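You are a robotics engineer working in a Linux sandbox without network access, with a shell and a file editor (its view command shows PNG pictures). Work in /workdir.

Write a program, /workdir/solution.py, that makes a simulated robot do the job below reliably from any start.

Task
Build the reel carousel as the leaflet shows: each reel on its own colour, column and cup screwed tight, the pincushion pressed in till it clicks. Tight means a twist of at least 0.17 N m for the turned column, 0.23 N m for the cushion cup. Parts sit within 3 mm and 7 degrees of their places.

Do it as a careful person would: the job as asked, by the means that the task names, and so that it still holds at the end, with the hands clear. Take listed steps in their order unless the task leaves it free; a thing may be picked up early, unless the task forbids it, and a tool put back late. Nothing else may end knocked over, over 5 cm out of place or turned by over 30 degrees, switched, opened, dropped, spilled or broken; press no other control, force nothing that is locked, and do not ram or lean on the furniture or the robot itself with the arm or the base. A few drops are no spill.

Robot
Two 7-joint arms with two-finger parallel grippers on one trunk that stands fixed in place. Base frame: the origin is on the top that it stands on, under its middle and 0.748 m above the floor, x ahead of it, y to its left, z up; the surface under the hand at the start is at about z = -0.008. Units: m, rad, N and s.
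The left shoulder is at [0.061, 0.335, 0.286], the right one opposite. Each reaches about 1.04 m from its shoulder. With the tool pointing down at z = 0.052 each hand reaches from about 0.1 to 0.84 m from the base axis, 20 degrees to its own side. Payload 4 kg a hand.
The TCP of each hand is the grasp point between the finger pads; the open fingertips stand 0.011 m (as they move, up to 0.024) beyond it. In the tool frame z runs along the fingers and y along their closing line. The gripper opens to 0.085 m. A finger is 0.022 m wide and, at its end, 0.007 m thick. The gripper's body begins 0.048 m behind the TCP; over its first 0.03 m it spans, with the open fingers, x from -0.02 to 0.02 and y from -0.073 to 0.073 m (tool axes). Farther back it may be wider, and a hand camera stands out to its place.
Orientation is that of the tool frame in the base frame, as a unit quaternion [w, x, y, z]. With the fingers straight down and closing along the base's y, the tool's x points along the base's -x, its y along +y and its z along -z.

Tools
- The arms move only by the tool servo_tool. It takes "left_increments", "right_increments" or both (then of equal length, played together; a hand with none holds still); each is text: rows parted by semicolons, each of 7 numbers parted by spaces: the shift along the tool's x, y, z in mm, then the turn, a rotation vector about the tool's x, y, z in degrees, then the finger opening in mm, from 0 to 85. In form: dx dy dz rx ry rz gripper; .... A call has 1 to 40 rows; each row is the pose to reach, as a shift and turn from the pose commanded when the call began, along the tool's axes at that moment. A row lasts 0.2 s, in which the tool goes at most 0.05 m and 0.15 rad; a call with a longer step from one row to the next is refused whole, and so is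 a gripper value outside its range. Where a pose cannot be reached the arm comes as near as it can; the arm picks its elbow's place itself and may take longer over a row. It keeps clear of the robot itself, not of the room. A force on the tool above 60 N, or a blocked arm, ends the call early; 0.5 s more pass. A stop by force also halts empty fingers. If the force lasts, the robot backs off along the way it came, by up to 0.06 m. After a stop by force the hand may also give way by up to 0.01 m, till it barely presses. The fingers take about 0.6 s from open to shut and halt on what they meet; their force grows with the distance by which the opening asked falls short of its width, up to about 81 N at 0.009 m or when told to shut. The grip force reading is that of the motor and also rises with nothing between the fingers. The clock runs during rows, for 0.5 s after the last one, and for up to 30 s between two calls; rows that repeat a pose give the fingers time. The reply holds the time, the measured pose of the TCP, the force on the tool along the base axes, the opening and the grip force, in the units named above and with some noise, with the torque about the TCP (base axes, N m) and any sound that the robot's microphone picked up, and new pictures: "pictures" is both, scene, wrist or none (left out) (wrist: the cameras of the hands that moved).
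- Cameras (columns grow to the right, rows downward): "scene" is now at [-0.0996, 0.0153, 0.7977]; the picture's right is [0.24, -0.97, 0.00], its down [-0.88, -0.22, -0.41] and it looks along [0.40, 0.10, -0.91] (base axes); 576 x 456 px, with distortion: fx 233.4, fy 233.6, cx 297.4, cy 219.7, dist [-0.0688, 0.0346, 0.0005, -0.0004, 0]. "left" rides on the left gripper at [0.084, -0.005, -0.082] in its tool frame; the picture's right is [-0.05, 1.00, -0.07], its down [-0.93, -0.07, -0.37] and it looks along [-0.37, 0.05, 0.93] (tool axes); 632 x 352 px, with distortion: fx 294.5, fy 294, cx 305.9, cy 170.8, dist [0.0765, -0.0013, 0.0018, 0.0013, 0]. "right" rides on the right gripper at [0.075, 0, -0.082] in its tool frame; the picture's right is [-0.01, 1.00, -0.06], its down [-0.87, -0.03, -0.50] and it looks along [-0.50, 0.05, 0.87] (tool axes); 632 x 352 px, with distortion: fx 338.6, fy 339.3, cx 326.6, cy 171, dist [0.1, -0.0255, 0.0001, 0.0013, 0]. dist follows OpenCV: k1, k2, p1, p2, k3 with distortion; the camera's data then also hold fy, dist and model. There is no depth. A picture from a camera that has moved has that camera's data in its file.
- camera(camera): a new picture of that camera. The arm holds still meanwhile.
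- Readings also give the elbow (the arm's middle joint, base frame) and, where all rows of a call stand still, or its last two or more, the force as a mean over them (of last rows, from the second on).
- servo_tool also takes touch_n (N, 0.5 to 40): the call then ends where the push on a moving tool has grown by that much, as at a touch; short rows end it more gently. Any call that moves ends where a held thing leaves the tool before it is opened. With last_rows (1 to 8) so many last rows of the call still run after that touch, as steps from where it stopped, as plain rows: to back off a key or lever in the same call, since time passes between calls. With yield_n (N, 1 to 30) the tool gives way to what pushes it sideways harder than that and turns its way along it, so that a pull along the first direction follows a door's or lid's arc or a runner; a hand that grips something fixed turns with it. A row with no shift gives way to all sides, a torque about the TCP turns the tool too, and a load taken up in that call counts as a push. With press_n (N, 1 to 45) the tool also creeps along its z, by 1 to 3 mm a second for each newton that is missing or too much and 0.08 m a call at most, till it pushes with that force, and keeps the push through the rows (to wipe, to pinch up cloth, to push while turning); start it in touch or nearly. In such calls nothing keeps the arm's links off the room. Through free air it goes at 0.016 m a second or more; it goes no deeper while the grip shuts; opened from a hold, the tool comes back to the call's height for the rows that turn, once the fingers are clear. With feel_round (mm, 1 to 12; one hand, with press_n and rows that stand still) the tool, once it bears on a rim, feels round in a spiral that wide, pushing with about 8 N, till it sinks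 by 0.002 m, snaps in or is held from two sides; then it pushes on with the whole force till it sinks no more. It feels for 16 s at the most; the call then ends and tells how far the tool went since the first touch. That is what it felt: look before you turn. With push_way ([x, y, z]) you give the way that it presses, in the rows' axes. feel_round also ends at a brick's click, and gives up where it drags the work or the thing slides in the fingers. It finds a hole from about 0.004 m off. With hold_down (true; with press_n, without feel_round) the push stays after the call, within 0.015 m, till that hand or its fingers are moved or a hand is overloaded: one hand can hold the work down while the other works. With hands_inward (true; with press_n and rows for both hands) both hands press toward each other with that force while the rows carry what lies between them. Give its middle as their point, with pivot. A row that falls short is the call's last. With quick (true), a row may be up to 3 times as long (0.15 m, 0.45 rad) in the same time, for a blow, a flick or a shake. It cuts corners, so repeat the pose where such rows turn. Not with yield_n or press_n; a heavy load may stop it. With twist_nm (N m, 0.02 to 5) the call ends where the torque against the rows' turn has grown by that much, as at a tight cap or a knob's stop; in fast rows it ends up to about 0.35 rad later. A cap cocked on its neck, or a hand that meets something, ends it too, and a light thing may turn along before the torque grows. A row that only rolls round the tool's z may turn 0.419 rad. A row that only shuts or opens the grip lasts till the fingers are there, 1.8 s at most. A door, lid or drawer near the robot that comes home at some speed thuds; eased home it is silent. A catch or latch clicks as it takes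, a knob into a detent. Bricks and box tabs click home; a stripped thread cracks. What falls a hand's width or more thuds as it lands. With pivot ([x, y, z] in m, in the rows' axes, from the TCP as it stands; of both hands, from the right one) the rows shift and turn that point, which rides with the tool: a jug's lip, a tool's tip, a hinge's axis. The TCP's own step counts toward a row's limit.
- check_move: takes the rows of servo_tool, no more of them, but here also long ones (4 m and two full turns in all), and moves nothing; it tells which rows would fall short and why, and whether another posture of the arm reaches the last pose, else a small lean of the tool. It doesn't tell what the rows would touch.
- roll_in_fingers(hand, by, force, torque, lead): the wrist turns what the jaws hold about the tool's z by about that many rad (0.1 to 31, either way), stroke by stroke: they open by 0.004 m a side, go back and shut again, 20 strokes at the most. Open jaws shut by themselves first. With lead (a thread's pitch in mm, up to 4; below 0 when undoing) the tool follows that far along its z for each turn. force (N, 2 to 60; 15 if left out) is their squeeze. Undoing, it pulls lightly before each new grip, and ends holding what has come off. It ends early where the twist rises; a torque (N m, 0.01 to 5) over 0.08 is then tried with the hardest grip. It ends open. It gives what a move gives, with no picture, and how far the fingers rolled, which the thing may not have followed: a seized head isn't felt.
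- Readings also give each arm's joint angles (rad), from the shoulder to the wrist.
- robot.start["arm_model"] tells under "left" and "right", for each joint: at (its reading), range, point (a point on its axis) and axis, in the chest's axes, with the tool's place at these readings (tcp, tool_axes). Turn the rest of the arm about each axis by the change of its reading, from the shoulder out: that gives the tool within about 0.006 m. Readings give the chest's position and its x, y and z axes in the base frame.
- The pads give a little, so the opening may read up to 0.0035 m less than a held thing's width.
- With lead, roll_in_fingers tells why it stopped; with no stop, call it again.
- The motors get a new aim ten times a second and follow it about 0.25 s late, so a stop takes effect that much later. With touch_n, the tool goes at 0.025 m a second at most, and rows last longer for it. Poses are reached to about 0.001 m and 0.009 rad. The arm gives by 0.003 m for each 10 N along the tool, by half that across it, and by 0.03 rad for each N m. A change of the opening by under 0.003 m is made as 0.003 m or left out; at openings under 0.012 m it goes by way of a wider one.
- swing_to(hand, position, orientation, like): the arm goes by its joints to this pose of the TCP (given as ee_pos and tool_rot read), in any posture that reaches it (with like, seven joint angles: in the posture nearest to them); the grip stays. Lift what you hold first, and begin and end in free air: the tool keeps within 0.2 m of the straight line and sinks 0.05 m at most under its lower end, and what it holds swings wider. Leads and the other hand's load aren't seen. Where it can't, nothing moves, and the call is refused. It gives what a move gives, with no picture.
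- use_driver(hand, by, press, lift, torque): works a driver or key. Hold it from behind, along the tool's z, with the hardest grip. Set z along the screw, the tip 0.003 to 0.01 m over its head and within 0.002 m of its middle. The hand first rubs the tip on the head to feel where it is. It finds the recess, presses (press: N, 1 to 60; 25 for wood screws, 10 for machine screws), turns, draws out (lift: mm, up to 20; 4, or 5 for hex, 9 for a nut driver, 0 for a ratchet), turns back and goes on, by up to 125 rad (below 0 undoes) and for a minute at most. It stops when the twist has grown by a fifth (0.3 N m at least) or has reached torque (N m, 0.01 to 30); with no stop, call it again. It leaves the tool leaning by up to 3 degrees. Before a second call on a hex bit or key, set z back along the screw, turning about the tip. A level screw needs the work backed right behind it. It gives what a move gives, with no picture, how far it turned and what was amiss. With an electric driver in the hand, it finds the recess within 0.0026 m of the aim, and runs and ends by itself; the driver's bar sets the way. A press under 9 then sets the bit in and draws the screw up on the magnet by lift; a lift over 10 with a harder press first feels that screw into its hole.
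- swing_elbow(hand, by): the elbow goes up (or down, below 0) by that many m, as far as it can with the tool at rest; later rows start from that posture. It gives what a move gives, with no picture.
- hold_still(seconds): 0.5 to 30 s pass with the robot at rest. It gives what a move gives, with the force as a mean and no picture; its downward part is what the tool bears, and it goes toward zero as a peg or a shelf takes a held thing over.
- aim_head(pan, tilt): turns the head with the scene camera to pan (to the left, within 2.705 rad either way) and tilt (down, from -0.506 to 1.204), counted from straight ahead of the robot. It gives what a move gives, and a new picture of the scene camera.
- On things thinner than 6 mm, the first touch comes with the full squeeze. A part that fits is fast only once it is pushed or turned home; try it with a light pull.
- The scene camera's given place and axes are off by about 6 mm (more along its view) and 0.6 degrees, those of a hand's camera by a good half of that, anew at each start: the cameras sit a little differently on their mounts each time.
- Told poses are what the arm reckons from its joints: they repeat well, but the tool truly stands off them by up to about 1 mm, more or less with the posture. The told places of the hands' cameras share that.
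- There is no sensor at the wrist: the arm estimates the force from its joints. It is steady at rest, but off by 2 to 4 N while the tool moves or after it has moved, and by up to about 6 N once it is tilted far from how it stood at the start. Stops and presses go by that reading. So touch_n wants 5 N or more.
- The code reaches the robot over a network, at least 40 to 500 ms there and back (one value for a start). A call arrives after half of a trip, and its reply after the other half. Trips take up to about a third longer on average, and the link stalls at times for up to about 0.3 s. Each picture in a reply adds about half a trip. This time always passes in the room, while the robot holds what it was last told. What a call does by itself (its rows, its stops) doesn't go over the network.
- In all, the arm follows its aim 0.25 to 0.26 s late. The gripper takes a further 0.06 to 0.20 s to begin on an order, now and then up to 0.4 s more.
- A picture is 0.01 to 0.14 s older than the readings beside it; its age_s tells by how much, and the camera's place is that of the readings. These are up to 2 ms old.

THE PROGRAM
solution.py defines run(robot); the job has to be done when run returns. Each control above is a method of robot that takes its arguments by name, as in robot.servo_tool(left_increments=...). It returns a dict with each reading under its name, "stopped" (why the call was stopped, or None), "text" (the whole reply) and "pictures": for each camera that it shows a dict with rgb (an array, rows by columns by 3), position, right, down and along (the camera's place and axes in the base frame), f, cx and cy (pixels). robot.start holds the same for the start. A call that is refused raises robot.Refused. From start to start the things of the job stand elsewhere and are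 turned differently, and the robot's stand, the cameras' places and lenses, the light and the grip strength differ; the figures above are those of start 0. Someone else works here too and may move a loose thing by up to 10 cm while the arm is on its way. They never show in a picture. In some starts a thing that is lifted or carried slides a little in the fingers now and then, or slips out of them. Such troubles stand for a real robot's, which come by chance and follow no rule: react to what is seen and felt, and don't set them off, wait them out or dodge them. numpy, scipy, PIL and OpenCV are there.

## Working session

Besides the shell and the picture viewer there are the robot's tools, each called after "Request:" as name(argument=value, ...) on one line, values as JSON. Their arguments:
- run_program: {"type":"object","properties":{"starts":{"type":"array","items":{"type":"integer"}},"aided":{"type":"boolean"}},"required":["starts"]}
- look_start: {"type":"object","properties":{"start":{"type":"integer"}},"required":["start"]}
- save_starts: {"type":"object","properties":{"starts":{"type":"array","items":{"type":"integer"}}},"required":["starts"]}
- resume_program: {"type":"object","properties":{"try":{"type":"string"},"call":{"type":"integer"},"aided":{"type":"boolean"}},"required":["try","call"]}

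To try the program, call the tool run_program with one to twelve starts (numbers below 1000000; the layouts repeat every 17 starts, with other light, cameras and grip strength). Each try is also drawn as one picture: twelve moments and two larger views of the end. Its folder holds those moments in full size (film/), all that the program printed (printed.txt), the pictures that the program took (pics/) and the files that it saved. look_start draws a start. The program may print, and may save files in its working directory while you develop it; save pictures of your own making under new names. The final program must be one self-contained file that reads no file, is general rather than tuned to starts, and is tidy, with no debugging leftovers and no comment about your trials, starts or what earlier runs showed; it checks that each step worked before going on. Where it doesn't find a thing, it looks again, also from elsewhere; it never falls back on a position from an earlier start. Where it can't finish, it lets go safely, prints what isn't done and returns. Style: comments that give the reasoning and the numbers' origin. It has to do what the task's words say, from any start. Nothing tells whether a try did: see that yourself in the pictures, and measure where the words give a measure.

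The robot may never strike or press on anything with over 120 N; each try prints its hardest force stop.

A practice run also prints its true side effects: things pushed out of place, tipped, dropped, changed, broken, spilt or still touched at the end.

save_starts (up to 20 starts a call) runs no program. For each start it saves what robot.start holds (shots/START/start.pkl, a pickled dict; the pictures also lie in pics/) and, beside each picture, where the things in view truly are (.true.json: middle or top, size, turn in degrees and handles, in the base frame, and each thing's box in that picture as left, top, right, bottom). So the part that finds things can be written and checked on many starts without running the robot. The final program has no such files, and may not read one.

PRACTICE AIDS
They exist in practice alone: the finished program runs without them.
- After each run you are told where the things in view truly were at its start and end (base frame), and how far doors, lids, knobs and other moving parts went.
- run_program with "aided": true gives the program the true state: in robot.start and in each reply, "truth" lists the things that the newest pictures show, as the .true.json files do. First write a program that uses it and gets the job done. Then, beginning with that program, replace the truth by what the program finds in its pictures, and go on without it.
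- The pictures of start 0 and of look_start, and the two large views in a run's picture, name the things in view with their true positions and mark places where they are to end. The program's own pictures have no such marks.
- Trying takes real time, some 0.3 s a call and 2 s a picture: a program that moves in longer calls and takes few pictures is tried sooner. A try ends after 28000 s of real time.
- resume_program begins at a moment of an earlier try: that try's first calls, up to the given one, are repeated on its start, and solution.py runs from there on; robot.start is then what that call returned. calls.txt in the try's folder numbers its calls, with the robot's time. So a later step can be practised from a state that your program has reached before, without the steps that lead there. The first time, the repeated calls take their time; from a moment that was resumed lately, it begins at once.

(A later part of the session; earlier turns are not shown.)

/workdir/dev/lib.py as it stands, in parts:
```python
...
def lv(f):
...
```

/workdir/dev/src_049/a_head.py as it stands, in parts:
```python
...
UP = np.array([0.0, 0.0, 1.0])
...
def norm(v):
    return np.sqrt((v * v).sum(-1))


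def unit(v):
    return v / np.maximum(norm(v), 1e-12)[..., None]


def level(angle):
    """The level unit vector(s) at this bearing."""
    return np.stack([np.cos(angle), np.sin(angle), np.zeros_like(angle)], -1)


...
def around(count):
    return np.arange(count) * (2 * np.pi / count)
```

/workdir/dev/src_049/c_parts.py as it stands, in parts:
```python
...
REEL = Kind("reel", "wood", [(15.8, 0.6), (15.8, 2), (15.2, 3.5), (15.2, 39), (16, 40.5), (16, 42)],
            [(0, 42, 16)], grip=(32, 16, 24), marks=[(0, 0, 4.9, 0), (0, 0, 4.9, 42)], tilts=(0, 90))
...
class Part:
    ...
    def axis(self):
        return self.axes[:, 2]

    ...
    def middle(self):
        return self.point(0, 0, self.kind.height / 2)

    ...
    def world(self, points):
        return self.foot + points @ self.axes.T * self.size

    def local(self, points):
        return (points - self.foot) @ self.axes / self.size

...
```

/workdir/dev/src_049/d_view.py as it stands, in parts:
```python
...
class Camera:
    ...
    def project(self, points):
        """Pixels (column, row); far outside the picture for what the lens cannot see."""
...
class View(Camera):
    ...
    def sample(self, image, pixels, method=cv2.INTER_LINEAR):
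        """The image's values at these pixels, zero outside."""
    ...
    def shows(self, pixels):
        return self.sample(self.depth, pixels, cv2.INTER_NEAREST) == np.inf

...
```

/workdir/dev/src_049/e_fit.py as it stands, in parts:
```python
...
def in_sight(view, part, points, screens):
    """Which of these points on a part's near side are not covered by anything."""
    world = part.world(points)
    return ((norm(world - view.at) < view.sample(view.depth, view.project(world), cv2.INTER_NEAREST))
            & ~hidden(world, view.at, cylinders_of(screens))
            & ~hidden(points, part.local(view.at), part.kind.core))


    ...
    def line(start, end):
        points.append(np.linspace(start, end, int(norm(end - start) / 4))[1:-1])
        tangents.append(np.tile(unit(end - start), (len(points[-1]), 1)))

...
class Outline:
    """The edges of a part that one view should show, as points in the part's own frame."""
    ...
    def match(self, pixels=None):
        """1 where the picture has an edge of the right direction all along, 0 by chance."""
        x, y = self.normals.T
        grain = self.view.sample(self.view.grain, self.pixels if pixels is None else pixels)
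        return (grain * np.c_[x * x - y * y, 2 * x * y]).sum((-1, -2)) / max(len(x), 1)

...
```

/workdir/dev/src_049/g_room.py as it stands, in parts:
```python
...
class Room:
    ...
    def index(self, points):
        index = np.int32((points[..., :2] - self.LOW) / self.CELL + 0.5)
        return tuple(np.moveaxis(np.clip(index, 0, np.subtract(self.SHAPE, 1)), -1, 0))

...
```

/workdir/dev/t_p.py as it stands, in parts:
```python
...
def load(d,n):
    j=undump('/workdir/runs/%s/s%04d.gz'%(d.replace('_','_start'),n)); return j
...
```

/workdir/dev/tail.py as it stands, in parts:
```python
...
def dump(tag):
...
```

```bash
cd /workdir && cat > dev/t3.py <<'E'
import sys,glob,cv2,numpy as np
d,a,b=sys.argv[1],int(sys.argv[2]),int(sys.argv[3]); ims=[]; W=int(sys.argv[4]) if len(sys.argv)>4 else 316; C=1900//W
for f in sorted(glob.glob('/workdir/runs/%s/pics/*.png'%d)):
    n=f.split('/')[-1][:-4]
    if a<=int(n.split('_')[0])<=b:
        i=cv2.resize(cv2.imread(f),(W,W*352//632),interpolation=cv2.INTER_AREA); cv2.putText(i,n,(3,14),0,.5,(0,255,255)); ims.append(i)
ims+=[0*ims[0]]*(-len(ims)%C); cv2.imwrite('/workdir/dev/a.png',np.vstack([np.hstack(ims[i:i+C]) for i in range(0,len(ims),C)]))
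E
python3 dev/t3.py 049_start1014 300 450
```

```text
(no output)
```

View /workdir/dev/a.png

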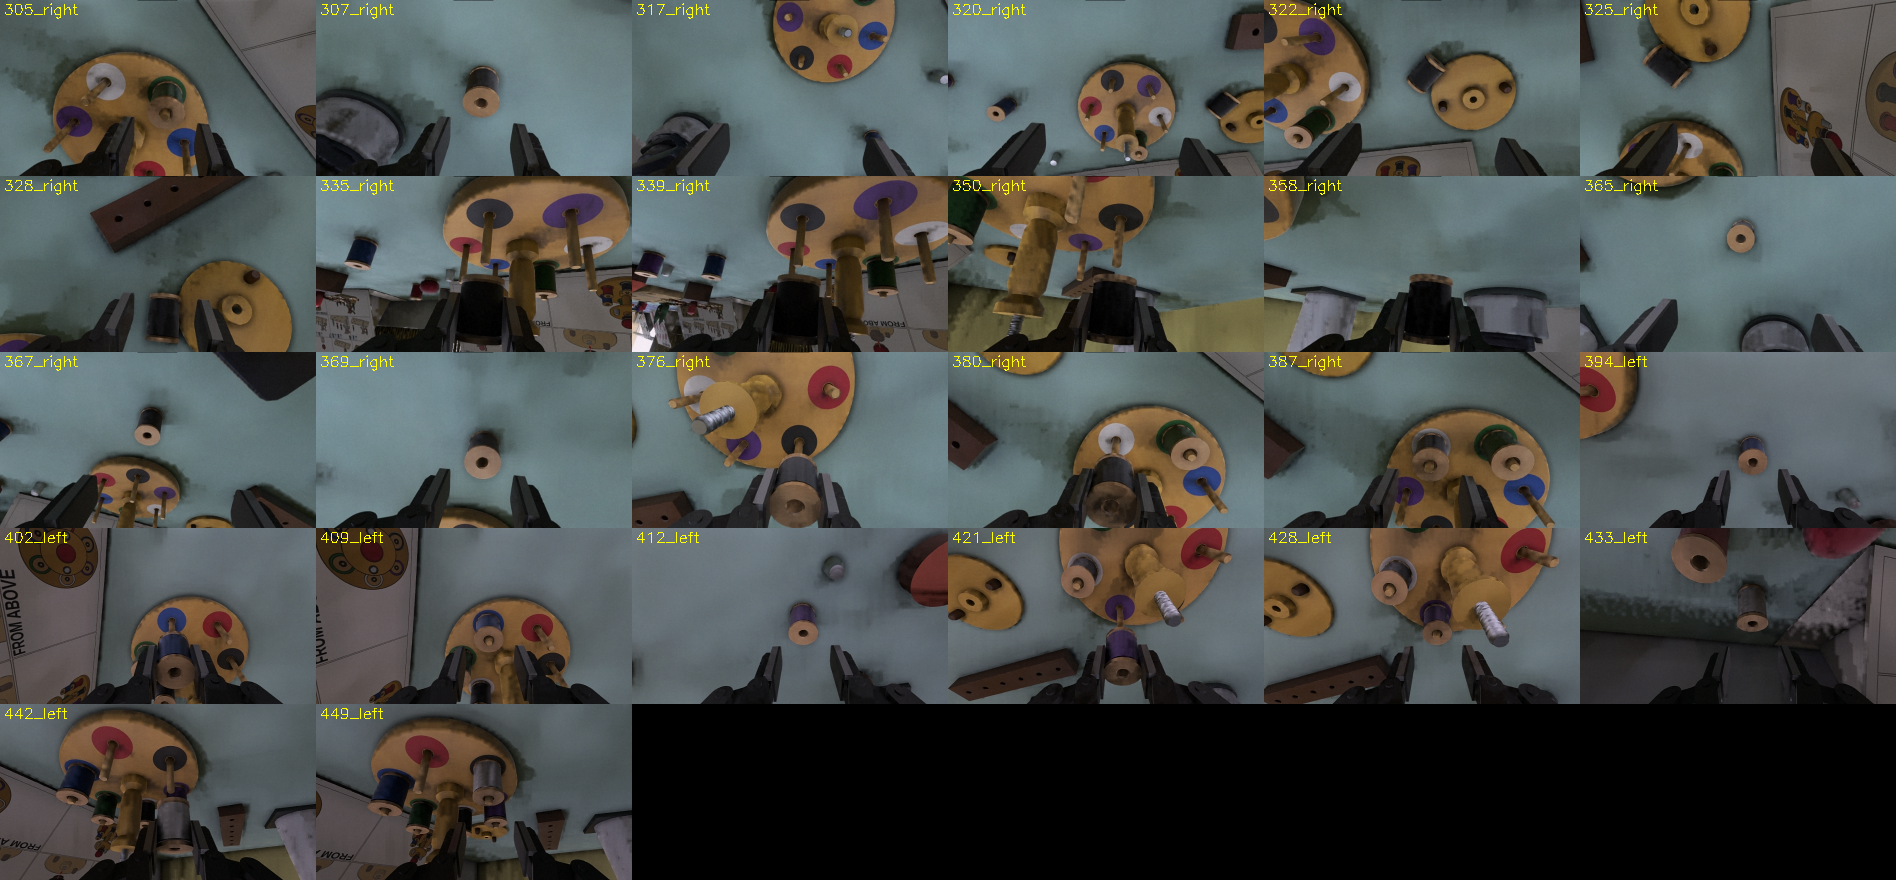

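```bash
cd /workdir && grep -n "^def thread_colours" -B14 -A16 dev/src/f_find.py; grep -n "^REEL" -A5 dev/src/c_parts.py; sed -n '/^class Part/,/^def /p' dev/src/c_parts.py; grep -n "thread" dev/src/*.py | grep -v '"""\|#' | cut -c1-170; sed -n '/^def headroom/,/^def /p' dev/src/j_plan.py; for d in runs/0*_start*; do n=$(ls $d/v*.gz 2>/dev/null | wc -l); [ $n -gt 45 ] && echo -n "${d#runs/}:$n "; done
```

```text
120-    found, unclaimed = [], view.clear.copy()
121-    for other in screens:
122-        view.cover(other.balls()[:, :3], unclaimed)
123-    for models in stances(kind, size, fallen):
124-        for guess, score in candidates(view, models, places, unclaimed):
125-            doubt = 0.004 + size * (0.1 * kind.height + 0.2 * kind.blobs[:, 0].max())
126-            part = settle(view, guess, doubt, unknown_turns(guess), screens)
127-            outline = Outline(view, part, screens)
128-            # The holder also matches a slot or two off, but then one end is over bare table.
129-            if outline.share > 0.75 and not (kind is HOLDER and bareness(view, part).max() > 0.4):
130-                found.append((part, outline.match(), score))
131-    return found
132-
133-
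134:def thread_colours(view, reel, screens=()):
135-    """Samples of the thread on the side of a reel that faces the camera."""
136-    out = np.tile(level(around(24)), (5, 1))
137-    points = 15.3 * out + np.repeat([9, 15, 21, 27, 33], 24)[:, None] * UP
138-    points = points[(unit(reel.local(view.at) - points) * out).sum(1) > 0.25]
139-    return view.sample(view.colour, view.project(reel.world(points[in_sight(view, reel, points, screens)])))
140-
141-
142-def disc_colours(view, base, screens=()):
143-    """The six discs' colours, brought to the threads' paler scale; nan for one that is hidden.
144-
145-    They are taken near the rims, which stand out from under the reels.
146-    """
147-    colours = np.full((len(HOLES), 3), np.nan)
148-    for colour, hole in zip(colours, HOLES):
149-        points = hole + 18 * level(around(24)) + 22 * UP
150-        points = points[in_sight(view, base, points, screens)]
50:REEL = Kind("reel", "wood", [(15.8, 0.6), (15.8, 2), (15.2, 3.5), (15.2, 39), (16, 40.5), (16, 42)],
51-            [(0, 42, 16)], grip=(32, 16, 24), marks=[(0, 0, 4.9, 0), (0, 0, 4.9, 42)], tilts=(0, 90))
52-SHELF = Kind("shelf", "wood", [(55.5, 0), (55.5, 7.5)], [(0, 8, 56)], grip=(28, 10, 0),
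53-             pegs=[(0, [(13.8, 8), (13.8, 20)])] + [(x, [(6.2, 8), (6, 18), (4.2, 22)]) for x in PEGS],
54-             marks=[(0, 0, 4.4, 20), (0, 0, 4.4, 0)],
55-             bulk=[(0, 56, 0, 8), (0, 14, 0, 20)] + [(x, 6.5, 0, 22) for x in PEGS])
class Part:
    """A thing of the kit: the middle of its foot, its axes (z up its length) and m per mm."""

    def __init__(self, kind, foot, axes, size):
        self.kind, self.foot, self.axes, self.size = kind, foot, axes, size
        # glimpsed: it may rest anyhow, and only one view has shown how. doubtful: its tilt, or its
        # place in the fingers, is too unsure to aim it at a seat. felt: the hand took it right home.
        self.glimpsed = self.doubtful = self.seated = self.felt = self.tight = self.checked = False
        self.thread = []

    @property
    def axis(self):
        return self.axes[:, 2]

    @property
    def yaw(self):
        return bearing(self.axes[:, 0])

    @property
    def upright(self):
        return self.axis[2] > 0.7

    @property
    def plumb(self):
        return abs(self.axis[2]) > 0.99

    @property
    def tilt(self):
        return np.arccos(np.clip(self.axis[2], -1, 1))

    @property
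    def middle(self):
        return self.point(0, 0, self.kind.height / 2)

    @property
    def bottom(self):
        rows = self.cylinders()
        return (rows[:, 2] - rows[:, 6] * norm(rows[:, 3:5]) - rows[:, 7] * abs(rows[:, 5])).min()

    def point(self, x, y, z):
        return self.foot + self.axes @ [x, y, z] * self.size

    def world(self, points):
        return self.foot + points @ self.axes.T * self.size

    def local(self, points):
        return (points - self.foot) @ self.axes / self.size

    def become(self, other):
        self.foot, self.axes = other.foot, other.axes

    def moved(self, shift, turn=np.eye(3)):
        """A copy, turned about its middle and shifted."""
        return self.carried(self.middle + shift - turn @ self.middle, turn)

    def turned(self, angle):
        return self.moved(np.zeros(3), turn_z(angle))

    def spun(self, angle):
        return self.moved(np.zeros(3), turn_by(self.axis * angle))

    def carried(self, at, axes):
        """A copy in the base frame of a part that is given in this tool frame."""
        twin = copy(self)
        twin.foot, twin.axes = at + axes @ self.foot, axes @ self.axes
        return twin

    def held(self, at, axes):
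        """A copy in this tool frame."""
        return self.carried(-axes.T @ at, axes.T)

    def cylinders(self):
        """Rows of middle, axis, radius and half height."""
        x, radius, low, high = self.kind.bulk.T
        middles = self.world(np.c_[x, 0 * x, (low + high) / 2])
        return np.c_[middles, np.tile(self.axis, (len(x), 1)), radius * self.size,
                     (high - low) / 2 * self.size]

    def balls(self):
        """Small balls round the rims of its cylinders."""
        rims = [radius * level(around(6 + int(radius / 4))) + [x, 0, z]
                for x, radius, low, high in self.kind.bulk for z in (low, (low + high) / 2, high)]
        points = self.world(np.vstack(rims))
        return np.c_[points, np.full(len(points), MM)]


def resting(kind, size, tilt, yaw=0.0):
dev/src/c_parts.py:74:        self.thread = []
dev/src/f_find.py:18:    if material == "thread":
dev/src/f_find.py:39:        material = "thread" if part.kind is REEL else material
dev/src/f_find.py:134:def thread_colours(view, reel, screens=()):
dev/src/i_eyes.py:175:                part.thread.extend(thread_colours(view, part, screens))
dev/src/i_eyes.py:195:            part.thread = list(thread_colours(view, part, self.parts))
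dev/src/i_eyes.py:368:            arm.load.thread.extend(thread_colours(view, part, self.parts))
dev/src/k_job.py:48:        if part.seated or not part.thread:
dev/src/k_job.py:51:        reels = [part] + [reel for reel in self.eyes.loose(REEL) if reel is not part and reel.thread]
dev/src/k_job.py:52:        name = name_colours([np.median(reel.thread, 0) for reel in reels],
def headroom(part):
    """How far over its grasp the fingertips are well clear of the part."""
    if not part.upright:
        return (2 * part.kind.radius + 25) * part.size
    return max(part.kind.height - part.kind.grip[1] + 25, 50) * part.size


def trip(start, goal):
016_start9:65 017_start0:77 017_start1:66 017_start2:75 017_start3:105 017_start4:84 017_start5:74 017_start6:77 017_start7:78 018_start12:97 018_start15:86 018_start16:68 018_start8:105 022_start10:79 022_start11:84 022_start13:91 022_start20:83 022_start21:81 022_start22:89 022_start33:85 022_start35:85 022_start36:83 025_start103:135 025_start138:85 025_start14:86 025_start22:86 025_start26:96 030_start103:86 031_start140:100 031_start141:122 031_start142:109 031_start143:101 031_start144:83 031_start145:118 031_start146:113 031_start147:111 034_start139:242 034_start140:126 034_start141:127 034_start142:150 034_start145:106 034_start146:103 034_start148:107 034_start149:129 035_start221:84 035_start222:96 035_start223:82 035_start224:92 035_start225:88 035_start226:100 035_start227:79 035_start228:97 035_start229:88 035_start230:85 035_start231:94 035_start233:99 043_start226:176 044_start234:105 044_start235:187 044_start236:111 044_start237:96 044_start249:112 044_start251:111 047_start1000:68 047_start102:50 047_start137:62 047_start184:62 047_start207:55 047_start212:47 047_start213:46 048_start1000:50 048_start138:46 048_start233:46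 048_start236:49 048_start237:51 
```

```bash
cd /workdir/dev && nproc && cat > t_bw0.py <<'E'
from lib import *
import json,os
from multiprocessing import Pool
LAY={}
for d in glob.glob('/workdir/shots/*'):
    for t in json.load(open(d+'/pics/000_scene.true.json'))['things']:
        if 'cotton' in t['name']: LAY.setdefault(int(d.split('/')[-1])%17,{})[t['name']]=t
def one(d):
    out=[]; n=int(d.split('start')[1].split('_')[0])
    for f in sorted(glob.glob(d+'/v*.gz')):
        try: v=lv(f)
        except Exception: continue
        if v.cam=='scene': continue
        T=v.p['truth'] or (list(LAY[n%17].values()) if d.split('/')[-1][:3] in('047','048') else [])
        T=[t for t in T if 'cotton' in t['name']]
        off=float(np.log(cv2.GaussianBlur(v.image,(0,0),.7)+8).mean(-1)[100,100]-v.light[100,100])
        for p in [p for p in v.parts if p.kind is REEL]+([v.load] if v.load and v.load.kind is REEL else []):
            if not T: continue
            t=min(T,key=lambda t:norm(p.middle-t['centre']))
            if norm(p.middle-t['centre'])>.008 or norm(p.middle-v.at)>.5: continue
            sc=[q for q in v.parts+([v.load] if v.load else []) if q is not p]
            o=Outline(v,p,sc); ctx='held' if p is v.load else 'seated' if p.seated else 'loose'
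            if o.share<(.7 if ctx=='loose' else .3): continue
            o_=np.tile(level(around(24)),(5,1)); pts=15.3*o_+np.repeat([9,15,21,27,33],24)[:,None]*UP
            pts=pts[(unit(p.local(v.at)-pts)*o_).sum(1)>.25]; th=v.sample(v.colour,v.project(p.world(pts[in_sight(v,p,pts,sc)])))
            if not len(th): continue
            pts=11*level(around(12))+42*UP*(p.local(v.at)[2]>21); pts=pts[in_sight(v,p,pts,sc)]
            fl=v.sample(v.colour,v.project(p.world(pts)))
            px=v.project(np.r_[p.middle[:2],v.p['floor']]+np.vstack([r*level(around(16)) for r in(.04,.055)])); px=px[v.shows(px)]
            tb=v.sample(v.colour,px); tb=tb[norm(tb[:,:2])<.16]
            out.append(dict(run=d.split('/')[-1],n=int(f[-7:-3]),cam=v.cam,name=t['name'].split()[0],ctx=ctx,th=th,fl=fl,tb=tb,off=off,ray=unit(p.local(v.at)-[0,0,21])[2],dist=norm(p.middle-v.at),up=abs(p.axis[2]),match=o.match()))
    return out
D=[d for d in sorted(glob.glob('/workdir/runs/0*_start*')) if d.split('/')[-1][:3]>='017' and len(glob.glob(d+'/v*.gz'))>36]
cv2.setNumThreads(1)
with Pool(os.cpu_count()) as P: R=sum(P.map(one,D,1),[])
pickle.dump(R,open('bw.pkl','wb')); print(len(D),len(R))
E
time OMP_NUM_THREADS=1 OPENBLAS_NUM_THREADS=1 python3 t_bw0.py
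```

```text
2
84 7619
real	4m46.235s
user	8m40.215s
sys	0m8.899s
```

```bash
cd /workdir/dev && cat > t_bw1.py <<'E'
import pickle,numpy as np,collections,cv2
np.set_printoptions(precision=2,suppress=True,linewidth=200)
R=pickle.load(open('bw.pkl','rb'))
Q=[0,1,5,25,50,75,95,99,100]
F={'pic':lambda r:np.median(r['th'][:,2]),
   'flange':lambda r:np.median(r['th'][:,2])-np.median(r['fl'][:,2]) if len(r['fl'])>3 else np.nan,
   'flangeR':lambda r:np.median(r['th']@[2/3,-1/3,1])-np.median(r['fl']@[2/3,-1/3,1]) if len(r['fl'])>3 else np.nan,
   'table':lambda r:np.median(r['th'][:,2])-np.median(r['tb'][:,2]) if len(r['tb'])>6 and r['ctx']=='loose' else np.nan}
for nm,f in F.items():
  for ctx,up in(('loose',1),('loose',0),('held',1),('seated',1)):
    for c in('black','white'):
        x=np.array([f(r) for r in R if r['name']==c and r['ctx']==ctx and (r['up']>.9)==up and len(r['th'])>4 and (r['match']>.5 or ctx!='loose')]); x=x[np.isfinite(x)]
        if len(x): print('%-8s%-7s%d %-6s%4d'%(nm,ctx,up,c,len(x)),np.percentile(x,Q))
ims=[]
for ctx in('loose','held','seated'):
  for nm in('pic','flange'):
    a=np.full((400,500,3),128,np.uint8)
    for y in np.arange(-2,1.1,.5): cv2.line(a,(0,int(130-y*130)),(500,int(130-y*130)),(110,110,110))
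    for r in R:
        if r['ctx']==ctx and r['name'] in('black','white') and len(r['th'])>4 and np.isfinite(y:=F[nm](r)) and (r['match']>.5 or ctx!='loose'):
            cv2.circle(a,(int(abs(r['ray'])*490),int(130-y*130)),2,(0,0,0) if r['name']=='black' else(255,255,255),-1)
    cv2.putText(a,ctx+' '+nm,(5,15),0,.6,(0,255,255)); ims.append(a)
cv2.imwrite('a.png',np.vstack([np.hstack(ims[0::2]),np.hstack(ims[1::2])]))
E
python3 t_bw1.py
```

```text
pic     loose  1 black  580 [-2.   -1.67 -1.41 -1.13 -0.92 -0.72 -0.46 -0.27 -0.14]
pic     loose  1 white  462 [-0.88 -0.67 -0.59 -0.33 -0.16  0.01  0.19  0.28  0.35]
pic     loose  0 white   26 [0.22 0.22 0.25 0.28 0.33 0.38 0.47 0.5  0.51]
pic     held   1 black   56 [-1.82 -1.5  -1.21 -0.91 -0.79 -0.67 -0.43 -0.37 -0.29]
pic     held   1 white   57 [-0.55 -0.41 -0.25 -0.05  0.06  0.17  0.27  0.39  0.49]
pic     seated 1 black  607 [-1.98 -1.66 -1.44 -1.17 -0.94 -0.7  -0.36 -0.06  0.13]
pic     seated 1 white  448 [-0.76 -0.7  -0.61 -0.34 -0.16  0.    0.16  0.26  0.3 ]
flange  loose  1 black  580 [-2.23 -1.95 -1.69 -1.35 -1.08 -0.82 -0.59 -0.48 -0.22]
flange  loose  1 white  462 [-1.11 -0.96 -0.85 -0.52 -0.35 -0.13  0.02  0.08  0.2 ]
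flange  loose  0 white   21 [0.25 0.27 0.36 0.75 0.81 0.85 0.91 0.95 0.96]
flange  held   1 black   55 [-1.23 -1.17 -0.97 -0.58 -0.42 -0.28 -0.14 -0.07 -0.06]
flange  held   1 white   57 [-0.36 -0.29 -0.03  0.33  0.46  0.54  0.66  0.71  0.72]
flange  seated 1 black  535 [-1.95 -1.8  -1.56 -1.24 -0.94 -0.61 -0.36 -0.15  0.02]
flange  seated 1 white  406 [-0.89 -0.77 -0.71 -0.31 -0.12 -0.01  0.17  0.27  0.35]
flangeR loose  1 black  580 [-2.31 -2.1  -1.82 -1.54 -1.31 -1.08 -0.86 -0.69 -0.29]
flangeR loose  1 white  462 [-1.28 -1.1  -0.99 -0.72 -0.57 -0.39 -0.25 -0.18 -0.05]
flangeR loose  0 white   21 [0.16 0.18 0.25 0.6  0.67 0.76 0.87 0.88 0.89]
flangeR held   1 black   55 [-1.41 -1.34 -1.16 -0.81 -0.63 -0.51 -0.37 -0.28 -0.25]
flangeR held   1 white   57 [-0.44 -0.44 -0.2   0.12  0.23  0.32  0.45  0.53  0.54]
flangeR seated 1 black  535 [-2.01 -1.88 -1.68 -1.36 -1.13 -0.83 -0.6  -0.17  0.03]
flangeR seated 1 white  406 [-0.99 -0.9  -0.82 -0.5  -0.35 -0.23 -0.03  0.08  0.15]
table   loose  1 black  579 [-2.02 -1.68 -1.37 -1.13 -0.94 -0.72 -0.46 -0.29 -0.08]
table   loose  1 white  461 [-0.79 -0.7  -0.57 -0.3  -0.15 -0.    0.18  0.27  0.3 ]
table   loose  0 white   26 [0.44 0.44 0.45 0.49 0.54 0.58 0.6  0.61 0.61]
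```

View /workdir/dev/a.png

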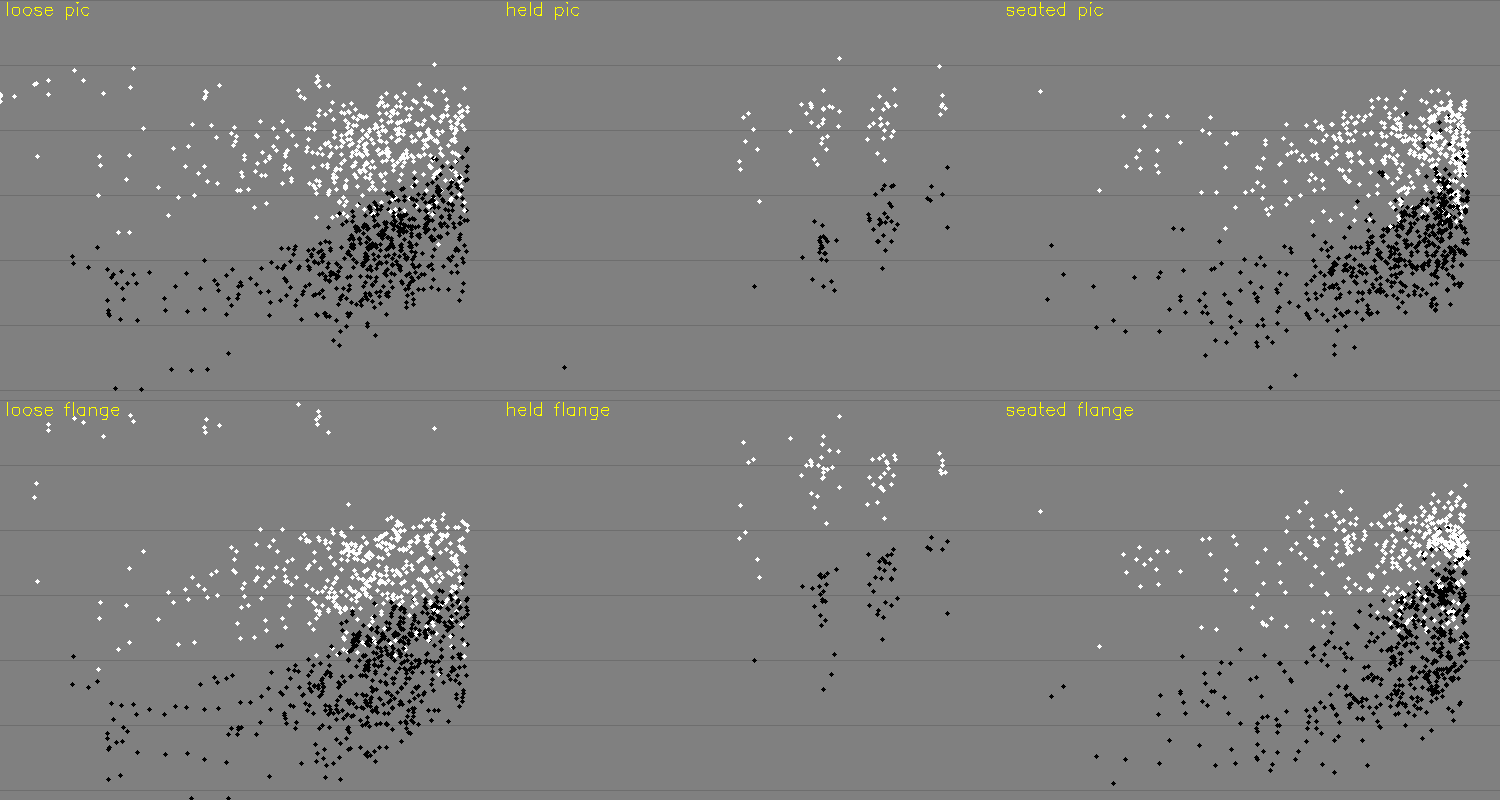

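```bash
cd /workdir/dev && cat > t_bw2.py <<'E'
import pickle,numpy as np,collections
from scipy.optimize import linear_sum_assignment as lsa
np.set_printoptions(precision=2,suppress=True,linewidth=200)
R=[r for r in pickle.load(open('bw.pkl','rb')) if len(r['th'])>4 and (r['match']>.5 or r['ctx']=='held')]
OLD={"red": (0.62, -0.05, -0.75), "blue": (0.03, 0.34, -0.7), "green": (-0.13, -0.24, -0.75),"white": (0.14, 0.01, -0.05), "purple": (0.32, 0.29, -0.7), "black": (0.13, 0.01, -0.9)}
N=list(OLD); X=np.array([np.median(r['th'],0) for r in R]); S=np.sqrt(1-np.array([r['ray'] for r in R])**2); Y=np.array([N.index(r['name']) for r in R]); C=np.array([r['ctx'] for r in R]); RUN=np.array([r['run'] for r in R])
B=[.3,.4,.5,.6,.7,.8,.9,1.01]
for k,n in enumerate(N):
    print(n)
    for a,b in zip(B,B[1:]):
        m=(Y==k)&(S>a)&(S<=b)&(C!='seated'); print('  %.1f %4d'%(a,m.sum()),np.median(X[m],0),X[m].std(0))
f=np.clip(S,.35,.85); A=np.c_[(.85-f)/.5,(f-.35)/.5]
M=np.array([np.linalg.lstsq(A[(Y==k)&(C!='seated')],X[(Y==k)&(C!='seated')],rcond=None)[0] for k in range(6)])
for n,m in zip(N,M): print(n,m.round(2).tolist())
Dn=(((X[:,None]-np.einsum('ij,kjl->ikl',A,M))/[.1,.1,.25])**2).sum(-1); Do=(((X[:,None]-np.array(list(OLD.values())))/[.1,.1,.3])**2).sum(-1)
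for c in('loose','held','seated'):
  for a,b in zip(B,B[1:]):
    m=(S>a)&(S<=b)&(C==c)
    print(c,a,m.sum(),'old',(Do[m].argmin(1)!=Y[m]).sum(),'new',(Dn[m].argmin(1)!=Y[m]).sum(),dict(collections.Counter(N[y][:3]+'>'+N[p][:3] for y,p in zip(Y[m],Dn[m].argmin(1)) if y!=p)))
rng=np.random.default_rng(0)
for lo,hi in((.3,1),(.3,.5),(.5,1),(.6,1),(.65,1)):
    e=np.zeros(3)
    for run in set(RUN):
        I=[np.flatnonzero((RUN==run)&(Y==k)&(S>lo)&(S<hi)&(C!='seated')) for k in range(6)]
        if min(map(len,I)):
            for _ in range(200):
                i=[rng.choice(j) for j in I]; e+=[1]+[(lsa(D[i])[1]!=range(6)).any() for D in(Do,Dn)]
    print('one view per reel',lo,hi,e)
E
python3 t_bw2.py; sed -n '/^class Planner/,$p' src/j_plan.py
```

```text
red
  0.3   36 [ 0.51  0.01 -0.45] [0.05 0.11 0.3 ]
  0.4  110 [ 0.55  0.01 -0.57] [0.06 0.09 0.24]
  0.5  119 [ 0.61  0.01 -0.64] [0.06 0.09 0.23]
  0.6  185 [ 0.69  0.   -0.73] [0.06 0.11 0.28]
  0.7  119 [ 0.79  0.   -0.77] [0.07 0.1  0.21]
  0.8   41 [ 0.92 -0.   -0.76] [0.08 0.12 0.23]
  0.9   51 [ 0.99  0.01 -0.94] [0.14 0.12 0.28]
blue
  0.3   32 [ 0.1   0.26 -0.58] [0.04 0.06 0.25]
  0.4  105 [ 0.05  0.3  -0.51] [0.05 0.06 0.22]
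  0.5  130 [ 0.04  0.34 -0.66] [0.04 0.06 0.26]
  0.6  194 [ 0.02  0.39 -0.75] [0.04 0.07 0.24]
  0.7  107 [-0.02  0.43 -0.82] [0.04 0.07 0.22]
  0.8   44 [-0.07  0.48 -0.89] [0.05 0.08 0.21]
  0.9   27 [-0.1   0.51 -0.95] [0.06 0.13 0.24]
green
  0.3   43 [-0.01 -0.1  -0.46] [0.05 0.06 0.24]
  0.4  100 [-0.06 -0.15 -0.55] [0.04 0.07 0.24]
  0.5  128 [-0.11 -0.2  -0.73] [0.04 0.08 0.22]
  0.6  185 [-0.15 -0.22 -0.75] [0.05 0.07 0.24]
  0.7  130 [-0.22 -0.28 -0.86] [0.05 0.08 0.23]
  0.8   52 [-0.28 -0.33 -0.85] [0.06 0.08 0.19]
  0.9   30 [-0.37 -0.41 -1.05] [0.08 0.1  0.28]
white
  0.3   41 [ 0.14  0.03 -0.06] [0.04 0.06 0.24]
  0.4   69 [ 0.13  0.03 -0.08] [0.03 0.06 0.28]
  0.5   85 [ 0.13  0.02 -0.07] [0.03 0.07 0.25]
  0.6  139 [ 0.13  0.01 -0.1 ] [0.03 0.06 0.21]
  0.7  120 [ 0.13  0.   -0.11] [0.03 0.06 0.27]
  0.8   53 [ 0.12  0.01 -0.19] [0.02 0.06 0.19]
  0.9   39 [0.12 0.03 0.04] [0.02 0.05 0.37]
purple
  0.3   58 [ 0.25  0.24 -0.4 ] [0.04 0.07 0.24]
  0.4  102 [ 0.27  0.27 -0.52] [0.04 0.07 0.26]
  0.5  106 [ 0.32  0.31 -0.66] [0.04 0.07 0.25]
  0.6  150 [ 0.34  0.38 -0.71] [0.04 0.08 0.26]
  0.7  122 [ 0.36  0.43 -0.69] [0.04 0.07 0.21]
  0.8   44 [ 0.42  0.51 -0.83] [0.05 0.08 0.17]
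  0.9   25 [ 0.45  0.54 -0.8 ] [0.04 0.06 0.2 ]
black
  0.3   48 [ 0.16  0.01 -0.68] [0.04 0.08 0.3 ]
  0.4   86 [ 0.13  0.05 -0.66] [0.04 0.05 0.22]
  0.5  122 [ 0.12  0.04 -0.82] [0.04 0.07 0.23]
  0.6  191 [ 0.14  0.05 -0.88] [0.04 0.07 0.24]
  0.7  115 [ 0.13  0.04 -1.05] [0.04 0.06 0.21]
  0.8   36 [ 0.11  0.04 -1.19] [0.03 0.05 0.15]
  0.9   35 [ 0.12  0.01 -1.22] [0.03 0.05 0.29]
red [[0.44, -0.01, -0.53], [0.91, 0.0, -0.9]]
blue [[0.11, 0.24, -0.5], [-0.07, 0.49, -0.91]]
green [[0.02, -0.1, -0.5], [-0.29, -0.34, -0.98]]
white [[0.14, 0.02, -0.11], [0.13, 0.01, -0.13]]
purple [[0.24, 0.19, -0.49], [0.41, 0.5, -0.83]]
black [[0.15, 0.03, -0.58], [0.12, 0.04, -1.21]]
loose 0.3 258 old 53 new 28 {'blu>bla': 2, 'whi>bla': 8, 'bla>gre': 3, 'whi>gre': 2, 'pur>bla': 2, 'pur>red': 1, 'bla>pur': 3, 'bla>whi': 5, 'pur>blu': 1, 'blu>pur': 1}
loose 0.4 543 old 47 new 27 {'bla>blu': 1, 'pur>bla': 4, 'whi>bla': 10, 'pur>red': 1, 'bla>whi': 6, 'red>whi': 1, 'blu>bla': 4}
loose 0.5 667 old 17 new 15 {'pur>bla': 1, 'whi>bla': 8, 'blu>bla': 2, 'bla>whi': 4}
loose 0.6 896 old 9 new 10 {'bla>whi': 2, 'whi>bla': 8}
loose 0.7 622 old 14 new 6 {'whi>bla': 6}
loose 0.8 237 old 2 new 0 {}
loose 0.9 188 old 7 new 3 {'blu>whi': 1, 'whi>bla': 2}
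held 0.3 0 old 0 new 0 {}
held 0.4 29 old 5 new 2 {'blu>bla': 1, 'bla>whi': 1}
held 0.5 23 old 1 new 1 {'bla>whi': 1}
held 0.6 148 old 3 new 6 {'blu>bla': 2, 'bla>whi': 4}
held 0.7 91 old 0 new 0 {}
held 0.8 33 old 1 new 0 {}
held 0.9 19 old 0 new 0 {}
seated 0.3 587 old 150 new 107 {'blu>bla': 32, 'blu>pur': 11, 'bla>whi': 4, 'bla>red': 14, 'pur>red': 4, 'whi>bla': 11, 'bla>gre': 6, 'pur>bla': 11, 'blu>red': 2, 'whi>gre': 10, 'blu>whi': 1, 'whi>red': 1}
seated 0.4 814 old 88 new 67 {'whi>bla': 14, 'pur>red': 9, 'bla>pur': 1, 'blu>bla': 23, 'pur>whi': 1, 'bla>whi': 7, 'blu>pur': 3, 'blu>whi': 1, 'pur>bla': 6, 'gre>whi': 1, 'bla>red': 1}
seated 0.5 639 old 31 new 29 {'blu>bla': 14, 'blu>pur': 1, 'whi>bla': 12, 'pur>bla': 1, 'red>whi': 1}
seated 0.6 438 old 25 new 26 {'bla>red': 1, 'gre>bla': 2, 'blu>bla': 8, 'gre>whi': 1, 'blu>whi': 3, 'whi>bla': 4, 'pur>bla': 2, 'bla>whi': 5}
seated 0.7 427 old 9 new 19 {'blu>bla': 14, 'pur>whi': 2, 'whi>bla': 3}
seated 0.8 300 old 12 new 13 {'blu>bla': 12, 'whi>bla': 1}
seated 0.9 100 old 1 new 1 {'pur>bla': 1}
one view per reel 0.3 1 [16000.   173.   106.]
one view per reel 0.3 0.5 [4000.  217.  220.]
one view per reel 0.5 1 [15000.    47.    25.]
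one view per reel 0.6 1 [14000.    14.     1.]
one view per reel 0.65 1 [8400.    0.    0.]
class Planner:
    """Weighs poses: one point of cost is worth about 20 degrees of lean, or a 7 mm gap."""

    HEADINGS = around(24)
    DETOUR = 5

    def __init__(self, room, mover, parts):
        self.room, self.mover, self.parts = room, mover, parts
        self.failures = []

    def strain(self, arm, gauge, pose, rise):
        cost = 1.5 * arm.dazzled
        for stage in (pose, pose.shifted(rise * UP)):
            least, slack = gauge(stage).min(), posture(arm.hand, stage).slack
            if least < -0.01 or slack < 0.1:
                return np.inf
            cost += (max(0.014 - least, 0) / 0.007) ** 2 + 4 * max(0.45 - slack, 0)
        for other, failed in self.failures:
            if other is arm and norm(failed.at - pose.at) < 0.03:
                cost += 2.5 * np.exp(-np.sum((failed.axes - pose.axes) ** 2) / 1.5)
        return cost

    def joined_to(self, seat):
        return [part for part in self.parts if part.kind not in (BASE, HOLDER)
                and cylinder_gap(seat.balls(), part.cylinders()) < MM]

    def gauge_at(self, arm, seat):
        """The gauge for a hand at a part that sits here, without the parts that carry it."""
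        return self.mover.gauge(arm, opening_for(seat), skip=self.joined_to(seat))

    def stroke(self, arm, seat):
        """The first heading and the length of the longest clockwise turn of the hand over a seat."""
        gauge, own = self.gauge_at(arm, seat), bearing(seat.foot - SHOULDER[arm.hand])
        headings = own + np.arange(-2.4, 2.41, 0.1)
        runs = ndimage.label([gauge(grasp_on(seat, heading, 0.0)).min() > 0.012 for heading in headings])[0]
        if not runs.any():
            return own, 0.0
        longest = headings[runs == np.bincount(runs)[1:].argmax() + 1]
        # Toward the ends of the wrist's range the arm swings its elbow out.
        longest = np.sort(longest[np.argsort(abs(longest - own))[:36]])
        return longest[-1], longest[-1] - longest[0]

    def way_in(self, arm, load, seat):
        """The cost and the pose of setting the load on the seat."""
        if seat.seated and load.doubtful:
            return np.inf, None
        headings = self.HEADINGS if seat.plumb else bearing(seat.axis) + around(2)
        poses, extra = [placing(load, seat, heading) for heading in headings], 0
        if seat.seated and load.kind in TIGHT:
            # A thread is started by rolling the wrist, so the part has to be on the tool's axis.
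            first, length = self.stroke(arm, seat)
            poses, extra = [placing(load, seat, first)], 0.7 * (3.5 - length)
            if abs(poses[0].lean) > 0.06 or norm(load.foot[:2]) > 3 * MM or length < 0.8:
                return np.inf, None
        gauge, rise = self.gauge_at(arm, seat), headroom(seat)
        own = bearing(seat.foot - SHOULDER[arm.hand])
        screens = cylinders_of(part for part in self.parts if norm((part.foot - seat.foot)[:2]) > 0.02)
        spots = seat.point(0, 0, seat.kind.height) + 0.012 * level(around(4))

        def cost(pose):
            # The hand's camera should see the seat from above it, past the column or the cushion.
            blind = hidden(spots, pose.at + rise * UP + pose.axes @ arm.lens_at, screens).mean()
            return self.strain(arm, gauge, pose, rise) + 0.1 * abs(wrap(pose.heading - own)) + 2 * blind

        return cheapest((cost(pose) + extra, pose) for pose in poses)

    def push(self, arm, part):
        """The cost, the arm and the pose of having the shut fingertips on the part's top."""
        gauge, now = self.mover.gauge(arm, 0.0, skip=self.joined_to(part)), arm.pose
        top = part.point(0, 0, part.kind.height)
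        poses = [Pose(top, now.heading + turn, lean) for turn in around(12) for lean in (0, -0.3, 0.3)]
        poses = [pose.shifted(-fingertip(0) * pose.axes[:, 2]) for pose in poses]
        return cheapest((self.strain(arm, gauge, pose, 0.03) + 8 * abs(pose.lean) + 2 * trip(now, pose),
                         arm, pose) for pose in poses)

    def grips(self, part):
        """The part and poses to take it with, in groups that leave it alike in the fingers."""
        if part.kind is SHELF and part.plumb:
            return [(part, [grasp_on(part, heading + turn, lean) for turn in (0, np.pi)])
                    for heading in self.HEADINGS[:12] for lean in np.arange(-0.75, 0.76, 0.25)]
        if part.plumb:
            return [(part, [grasp_on(part, heading, lean) for heading in self.HEADINGS])
                    for lean in np.arange(-1, 0.81, 0.2)]
        # The jaws have to close across its axis. Either end of a dowel or a reel may come up.
        flipped = part.moved(np.zeros(3), turn_by(np.pi * part.axes[:, 1]))
        ends = [part, flipped] if part.kind in (DOWEL, REEL) else [part]
        return [(end, [grasp_on(end, bearing(side * end.axis), side * lean)]) for end in ends
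                for side in (1, -1) for lean in [*np.arange(-1.05, 1.1, 0.15), end.tilt]]

    def transfer(self, part, goal):
        """The cost of taking the part straight to the goal, the arm, the pose and the part as taken."""
        options = []
        for arm in self.mover.arms.values():
            gauge, now = self.mover.gauge(arm, opening_for(part)), arm.pose
            for end, poses in self.grips(part):
                cost, pose = cheapest((self.strain(arm, gauge, pose, headroom(part)) + trip(now, pose), pose)
                                      for pose in poses)
                # The lean that is needed is best shared out between taking and setting down.
                later = placing(end.held(pose.at, pose.axes), goal, 0.0).lean * goal.plumb
                options.append((cost + 1.5 * abs(pose.lean + later), arm, pose, end))
        best = np.inf, None, None, part
        for cost, arm, pose, end in sorted(options, key=lambda option: option[0]):
            if cost < best[0] - 0.2:
                cost += self.way_in(arm, end.held(pose.at, pose.axes), goal)[0]
                best = cheapest([best, (cost, arm, pose, end)])
        return best

    def spots(self, part, seat):
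        """The costs and places of some roomy spots on the table, on the way to the seat."""
        cells = self.room.cells[::5, ::5][self.room.top[::5, ::5]]
        spots = np.c_[cells, np.full(len(cells), self.room.floor)]
        awkward = np.min([abs(norm((spots - shoulder)[:, :2]) - 0.46) for shoulder in SHOULDER.values()], 0)
        costs = (2 * norm(spots - part.foot) + norm(spots - seat.foot)
                 + 20 * np.maximum(np.maximum(0.15 - spots[:, 0], awkward - 0.15), 0))
        cylinders, options, chosen = cylinders_of(self.parts), [], []
        for k in np.argsort(costs)[:500]:
            ball = np.r_[spots[k] + 0.01 * UP, part.kind.radius * part.size][None]
            room = min(cylinder_gap(ball, cylinders), self.room.thing_gap(ball),
                       self.room.wall_gap(ball) - 0.03)
            if room > 0.012:
                options.append((costs[k] + 40 * max(0.07 - room, 0), k))
        for cost, k in sorted(options):
            if all(norm(spots[k] - other) > 0.09 for _, other in chosen):
                chosen.append((cost, spots[k]))
        return chosen[:10]

    def onward(self, part, seat, way_to):
        """Where the part goes next, and what way_to gives for that goal after the cost.

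        If not to its seat, it goes to the table for a new grip: upright if possible, else on
        its side, turned so that it can be stood up from there.
        """
        best = *way_to(seat), seat
        if best[0] > self.DETOUR:
            spots, cylinders = self.spots(part, seat), cylinders_of(self.parts)
            upright = resting(part.kind, part.size, 0)
            stops = [(cost, upright.moved(spot), seat) for cost, spot in spots]
            stops += [(cost + 2 * self.DETOUR, resting(part.kind, part.size, tilt, yaw).moved(spot),
                       upright.moved(spot))
                      for tilt in part.kind.tilts if 0 < tilt < min(part.tilt + 0.1, 2)
                      for cost, spot in spots[:3] for yaw in around(6)]
            for cost, stop, after in stops:
                if cost + self.DETOUR < best[0] - 2 and cylinder_gap(stop.balls(), cylinders) > 0.01:
                    more, *way = way_to(stop)
                    cost += self.DETOUR + more
                    if cost < best[0] - 1:
                        best = cheapest([best, (cost + min(self.transfer(stop, after)[0], 50), *way, stop)])
        if best[0] == np.inf:
            raise Trouble(f"there is no room to handle the {part.kind.name}")
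        return best[1:]

    def grasp(self, part, seat):
        """The arm and the pose to take the part with, so that it can go on to its seat."""
        self.parts.remove(part)
        arm, pose, end, _ = self.onward(part, seat, lambda goal: self.transfer(part, goal))
        # A part that no hand can get at is left out of the list, and so is looked for anew.
        self.parts.append(part)
        part.become(end)
        return arm, pose

    def delivery(self, arm, seat):
        """The pose and the goal to set the arm's load down at."""
        part = arm.load.carried(arm.at, arm.axes)
        return self.onward(part, seat, lambda goal: self.way_in(arm, arm.load, goal))
```

```bash
cd /workdir/dev && cat > t_bw3.py <<'E'
exec(open('t_bw2.py').read().split("B=[.3")[0])
P=np.array(OLD['white'])+[0,0,-.05]; Z=P+(X-P)*.6/S[:,None]
D=(((Z[:,None]-np.array(list(OLD.values())))/[.1,.1,.3])**2).sum(-1)
bad=(D.argmin(1)!=Y)&(S>.65)
print(collections.Counter((str(RUN[i]),N[Y[i]],N[D[i].argmin()],str(C[i])) for i in np.flatnonzero(bad)).most_common(14))
print([ (R[i]['n'],R[i]['cam'],X[i].round(2).tolist()) for i in np.flatnonzero(bad&(Y==1))[:3]])
for k,n in enumerate(N): m=(Y==k)&(S>.65); print(n,np.median(Z[m],0),Z[m].std(0))
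rng=np.random.default_rng(0)
for ctx in(['loose','held'],['seated']):
  for lo in(.5,.6,.65,.7):
    e=collections.Counter(); n=0
    for run in set(RUN):
        I=[np.flatnonzero((RUN==run)&(Y==k)&(S>lo)&np.isin(C,ctx)) for k in range(6)]
        for a in range(6):
            for b in range(a):
                m=(D[I[a],b]-D[I[a],a])[:,None]+(D[I[b],a]-D[I[b],b]); n+=m.size*((a,b)==(5,3))
                if (m<0).any(): e[str(run)[:3]+str(run)[9:],N[a],N[b]]+=int((m<0).sum())
    print(ctx,lo,'pairs',n,dict(e))
E
python3 t_bw3.py; grep -n "GREY" src/*.py; sed -n '/^def in_sight/,/^def /p;/^def slide/,/^def /p' src/*.py
```

```text
[(('044_start236', 'blue', 'black', 'seated'), 5), (('018_start15', 'blue', 'black', 'seated'), 4), (('025_start14', 'white', 'black', 'loose'), 3), (('031_start146', 'white', 'black', 'seated'), 3), (('017_start3', 'white', 'black', 'loose'), 2), (('017_start7', 'black', 'red', 'seated'), 2), (('031_start144', 'white', 'black', 'loose'), 2), (('035_start230', 'blue', 'black', 'seated'), 2), (('017_start5', 'white', 'black', 'loose'), 1), (('017_start7', 'blue', 'purple', 'seated'), 1), (('022_start11', 'white', 'black', 'loose'), 1), (('022_start11', 'blue', 'white', 'seated'), 1), (('022_start20', 'purple', 'white', 'seated'), 1), (('022_start22', 'white', 'black', 'seated'), 1)]
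[(336, 'left', [0.1599999964237213, 0.25, -0.9300000071525574]), (338, 'right', [0.05999999865889549, 0.20000000298023224, -1.2699999809265137]), (345, 'right', [0.07000000029802322, 0.20000000298023224, -1.2699999809265137])]
red [ 0.69 -0.   -0.72] [0.07 0.09 0.21]
blue [ 0.02  0.34 -0.72] [0.05 0.07 0.2 ]
green [-0.14 -0.24 -0.73] [0.05 0.08 0.19]
white [ 0.14  0.01 -0.15] [0.03 0.05 0.19]
purple [ 0.33  0.34 -0.65] [0.04 0.07 0.17]
black [ 0.15  0.03 -0.89] [0.05 0.07 0.19]
['loose', 'held'] 0.5 pairs 2718 {('02211', 'black', 'white'): 1, ('02210', 'black', 'white'): 3, ('02514', 'white', 'blue'): 1, ('048237', 'black', 'white'): 1}
['loose', 'held'] 0.6 pairs 1708 {('02210', 'black', 'white'): 2}
['loose', 'held'] 0.65 pairs 1020 {}
['loose', 'held'] 0.7 pairs 574 {}
['seated'] 0.5 pairs 2049 {('02221', 'black', 'blue'): 1, ('0177', 'black', 'blue'): 1, ('0177', 'black', 'green'): 1, ('02211', 'black', 'blue'): 2, ('044235', 'black', 'white'): 4, ('0171', 'black', 'blue'): 2, ('031145', 'black', 'white'): 2, ('034146', 'black', 'white'): 6}
['seated'] 0.6 pairs 910 {('0177', 'black', 'green'): 1, ('02211', 'black', 'blue'): 2}
['seated'] 0.65 pairs 546 {}
['seated'] 0.7 pairs 304 {}
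src/f_find.py:9:GREY = np.array([0.14, 0.02])
src/f_find.py:153:    return np.c_[GREY + (colours[:, :2] - GREY) * 0.43, colours[:, 2] - 0.35]
def in_sight(view, part, points, screens):
    """Which of these points on a part's near side are not covered by anything."""
    world = part.world(points)
    return ((norm(world - view.at) < view.sample(view.depth, view.project(world), cv2.INTER_NEAREST))
            & ~hidden(world, view.at, cylinders_of(screens))
            & ~hidden(points, part.local(view.at), part.kind.core))


def edges_seen_from(kind, eye):
def slide(view, part, shifts, screens=(), doubts=0):
    """The part shifted to where its outline matches best, and that match less the doubt
    that goes with the shift."""
    outline = Outline(view, part, screens)
    matches = outline.match(view.project(np.float32(part.world(outline.points) + shifts[:, None]))) - doubts
    return part.moved(shifts[matches.argmax()]), matches.max()


def best_of(results):
```

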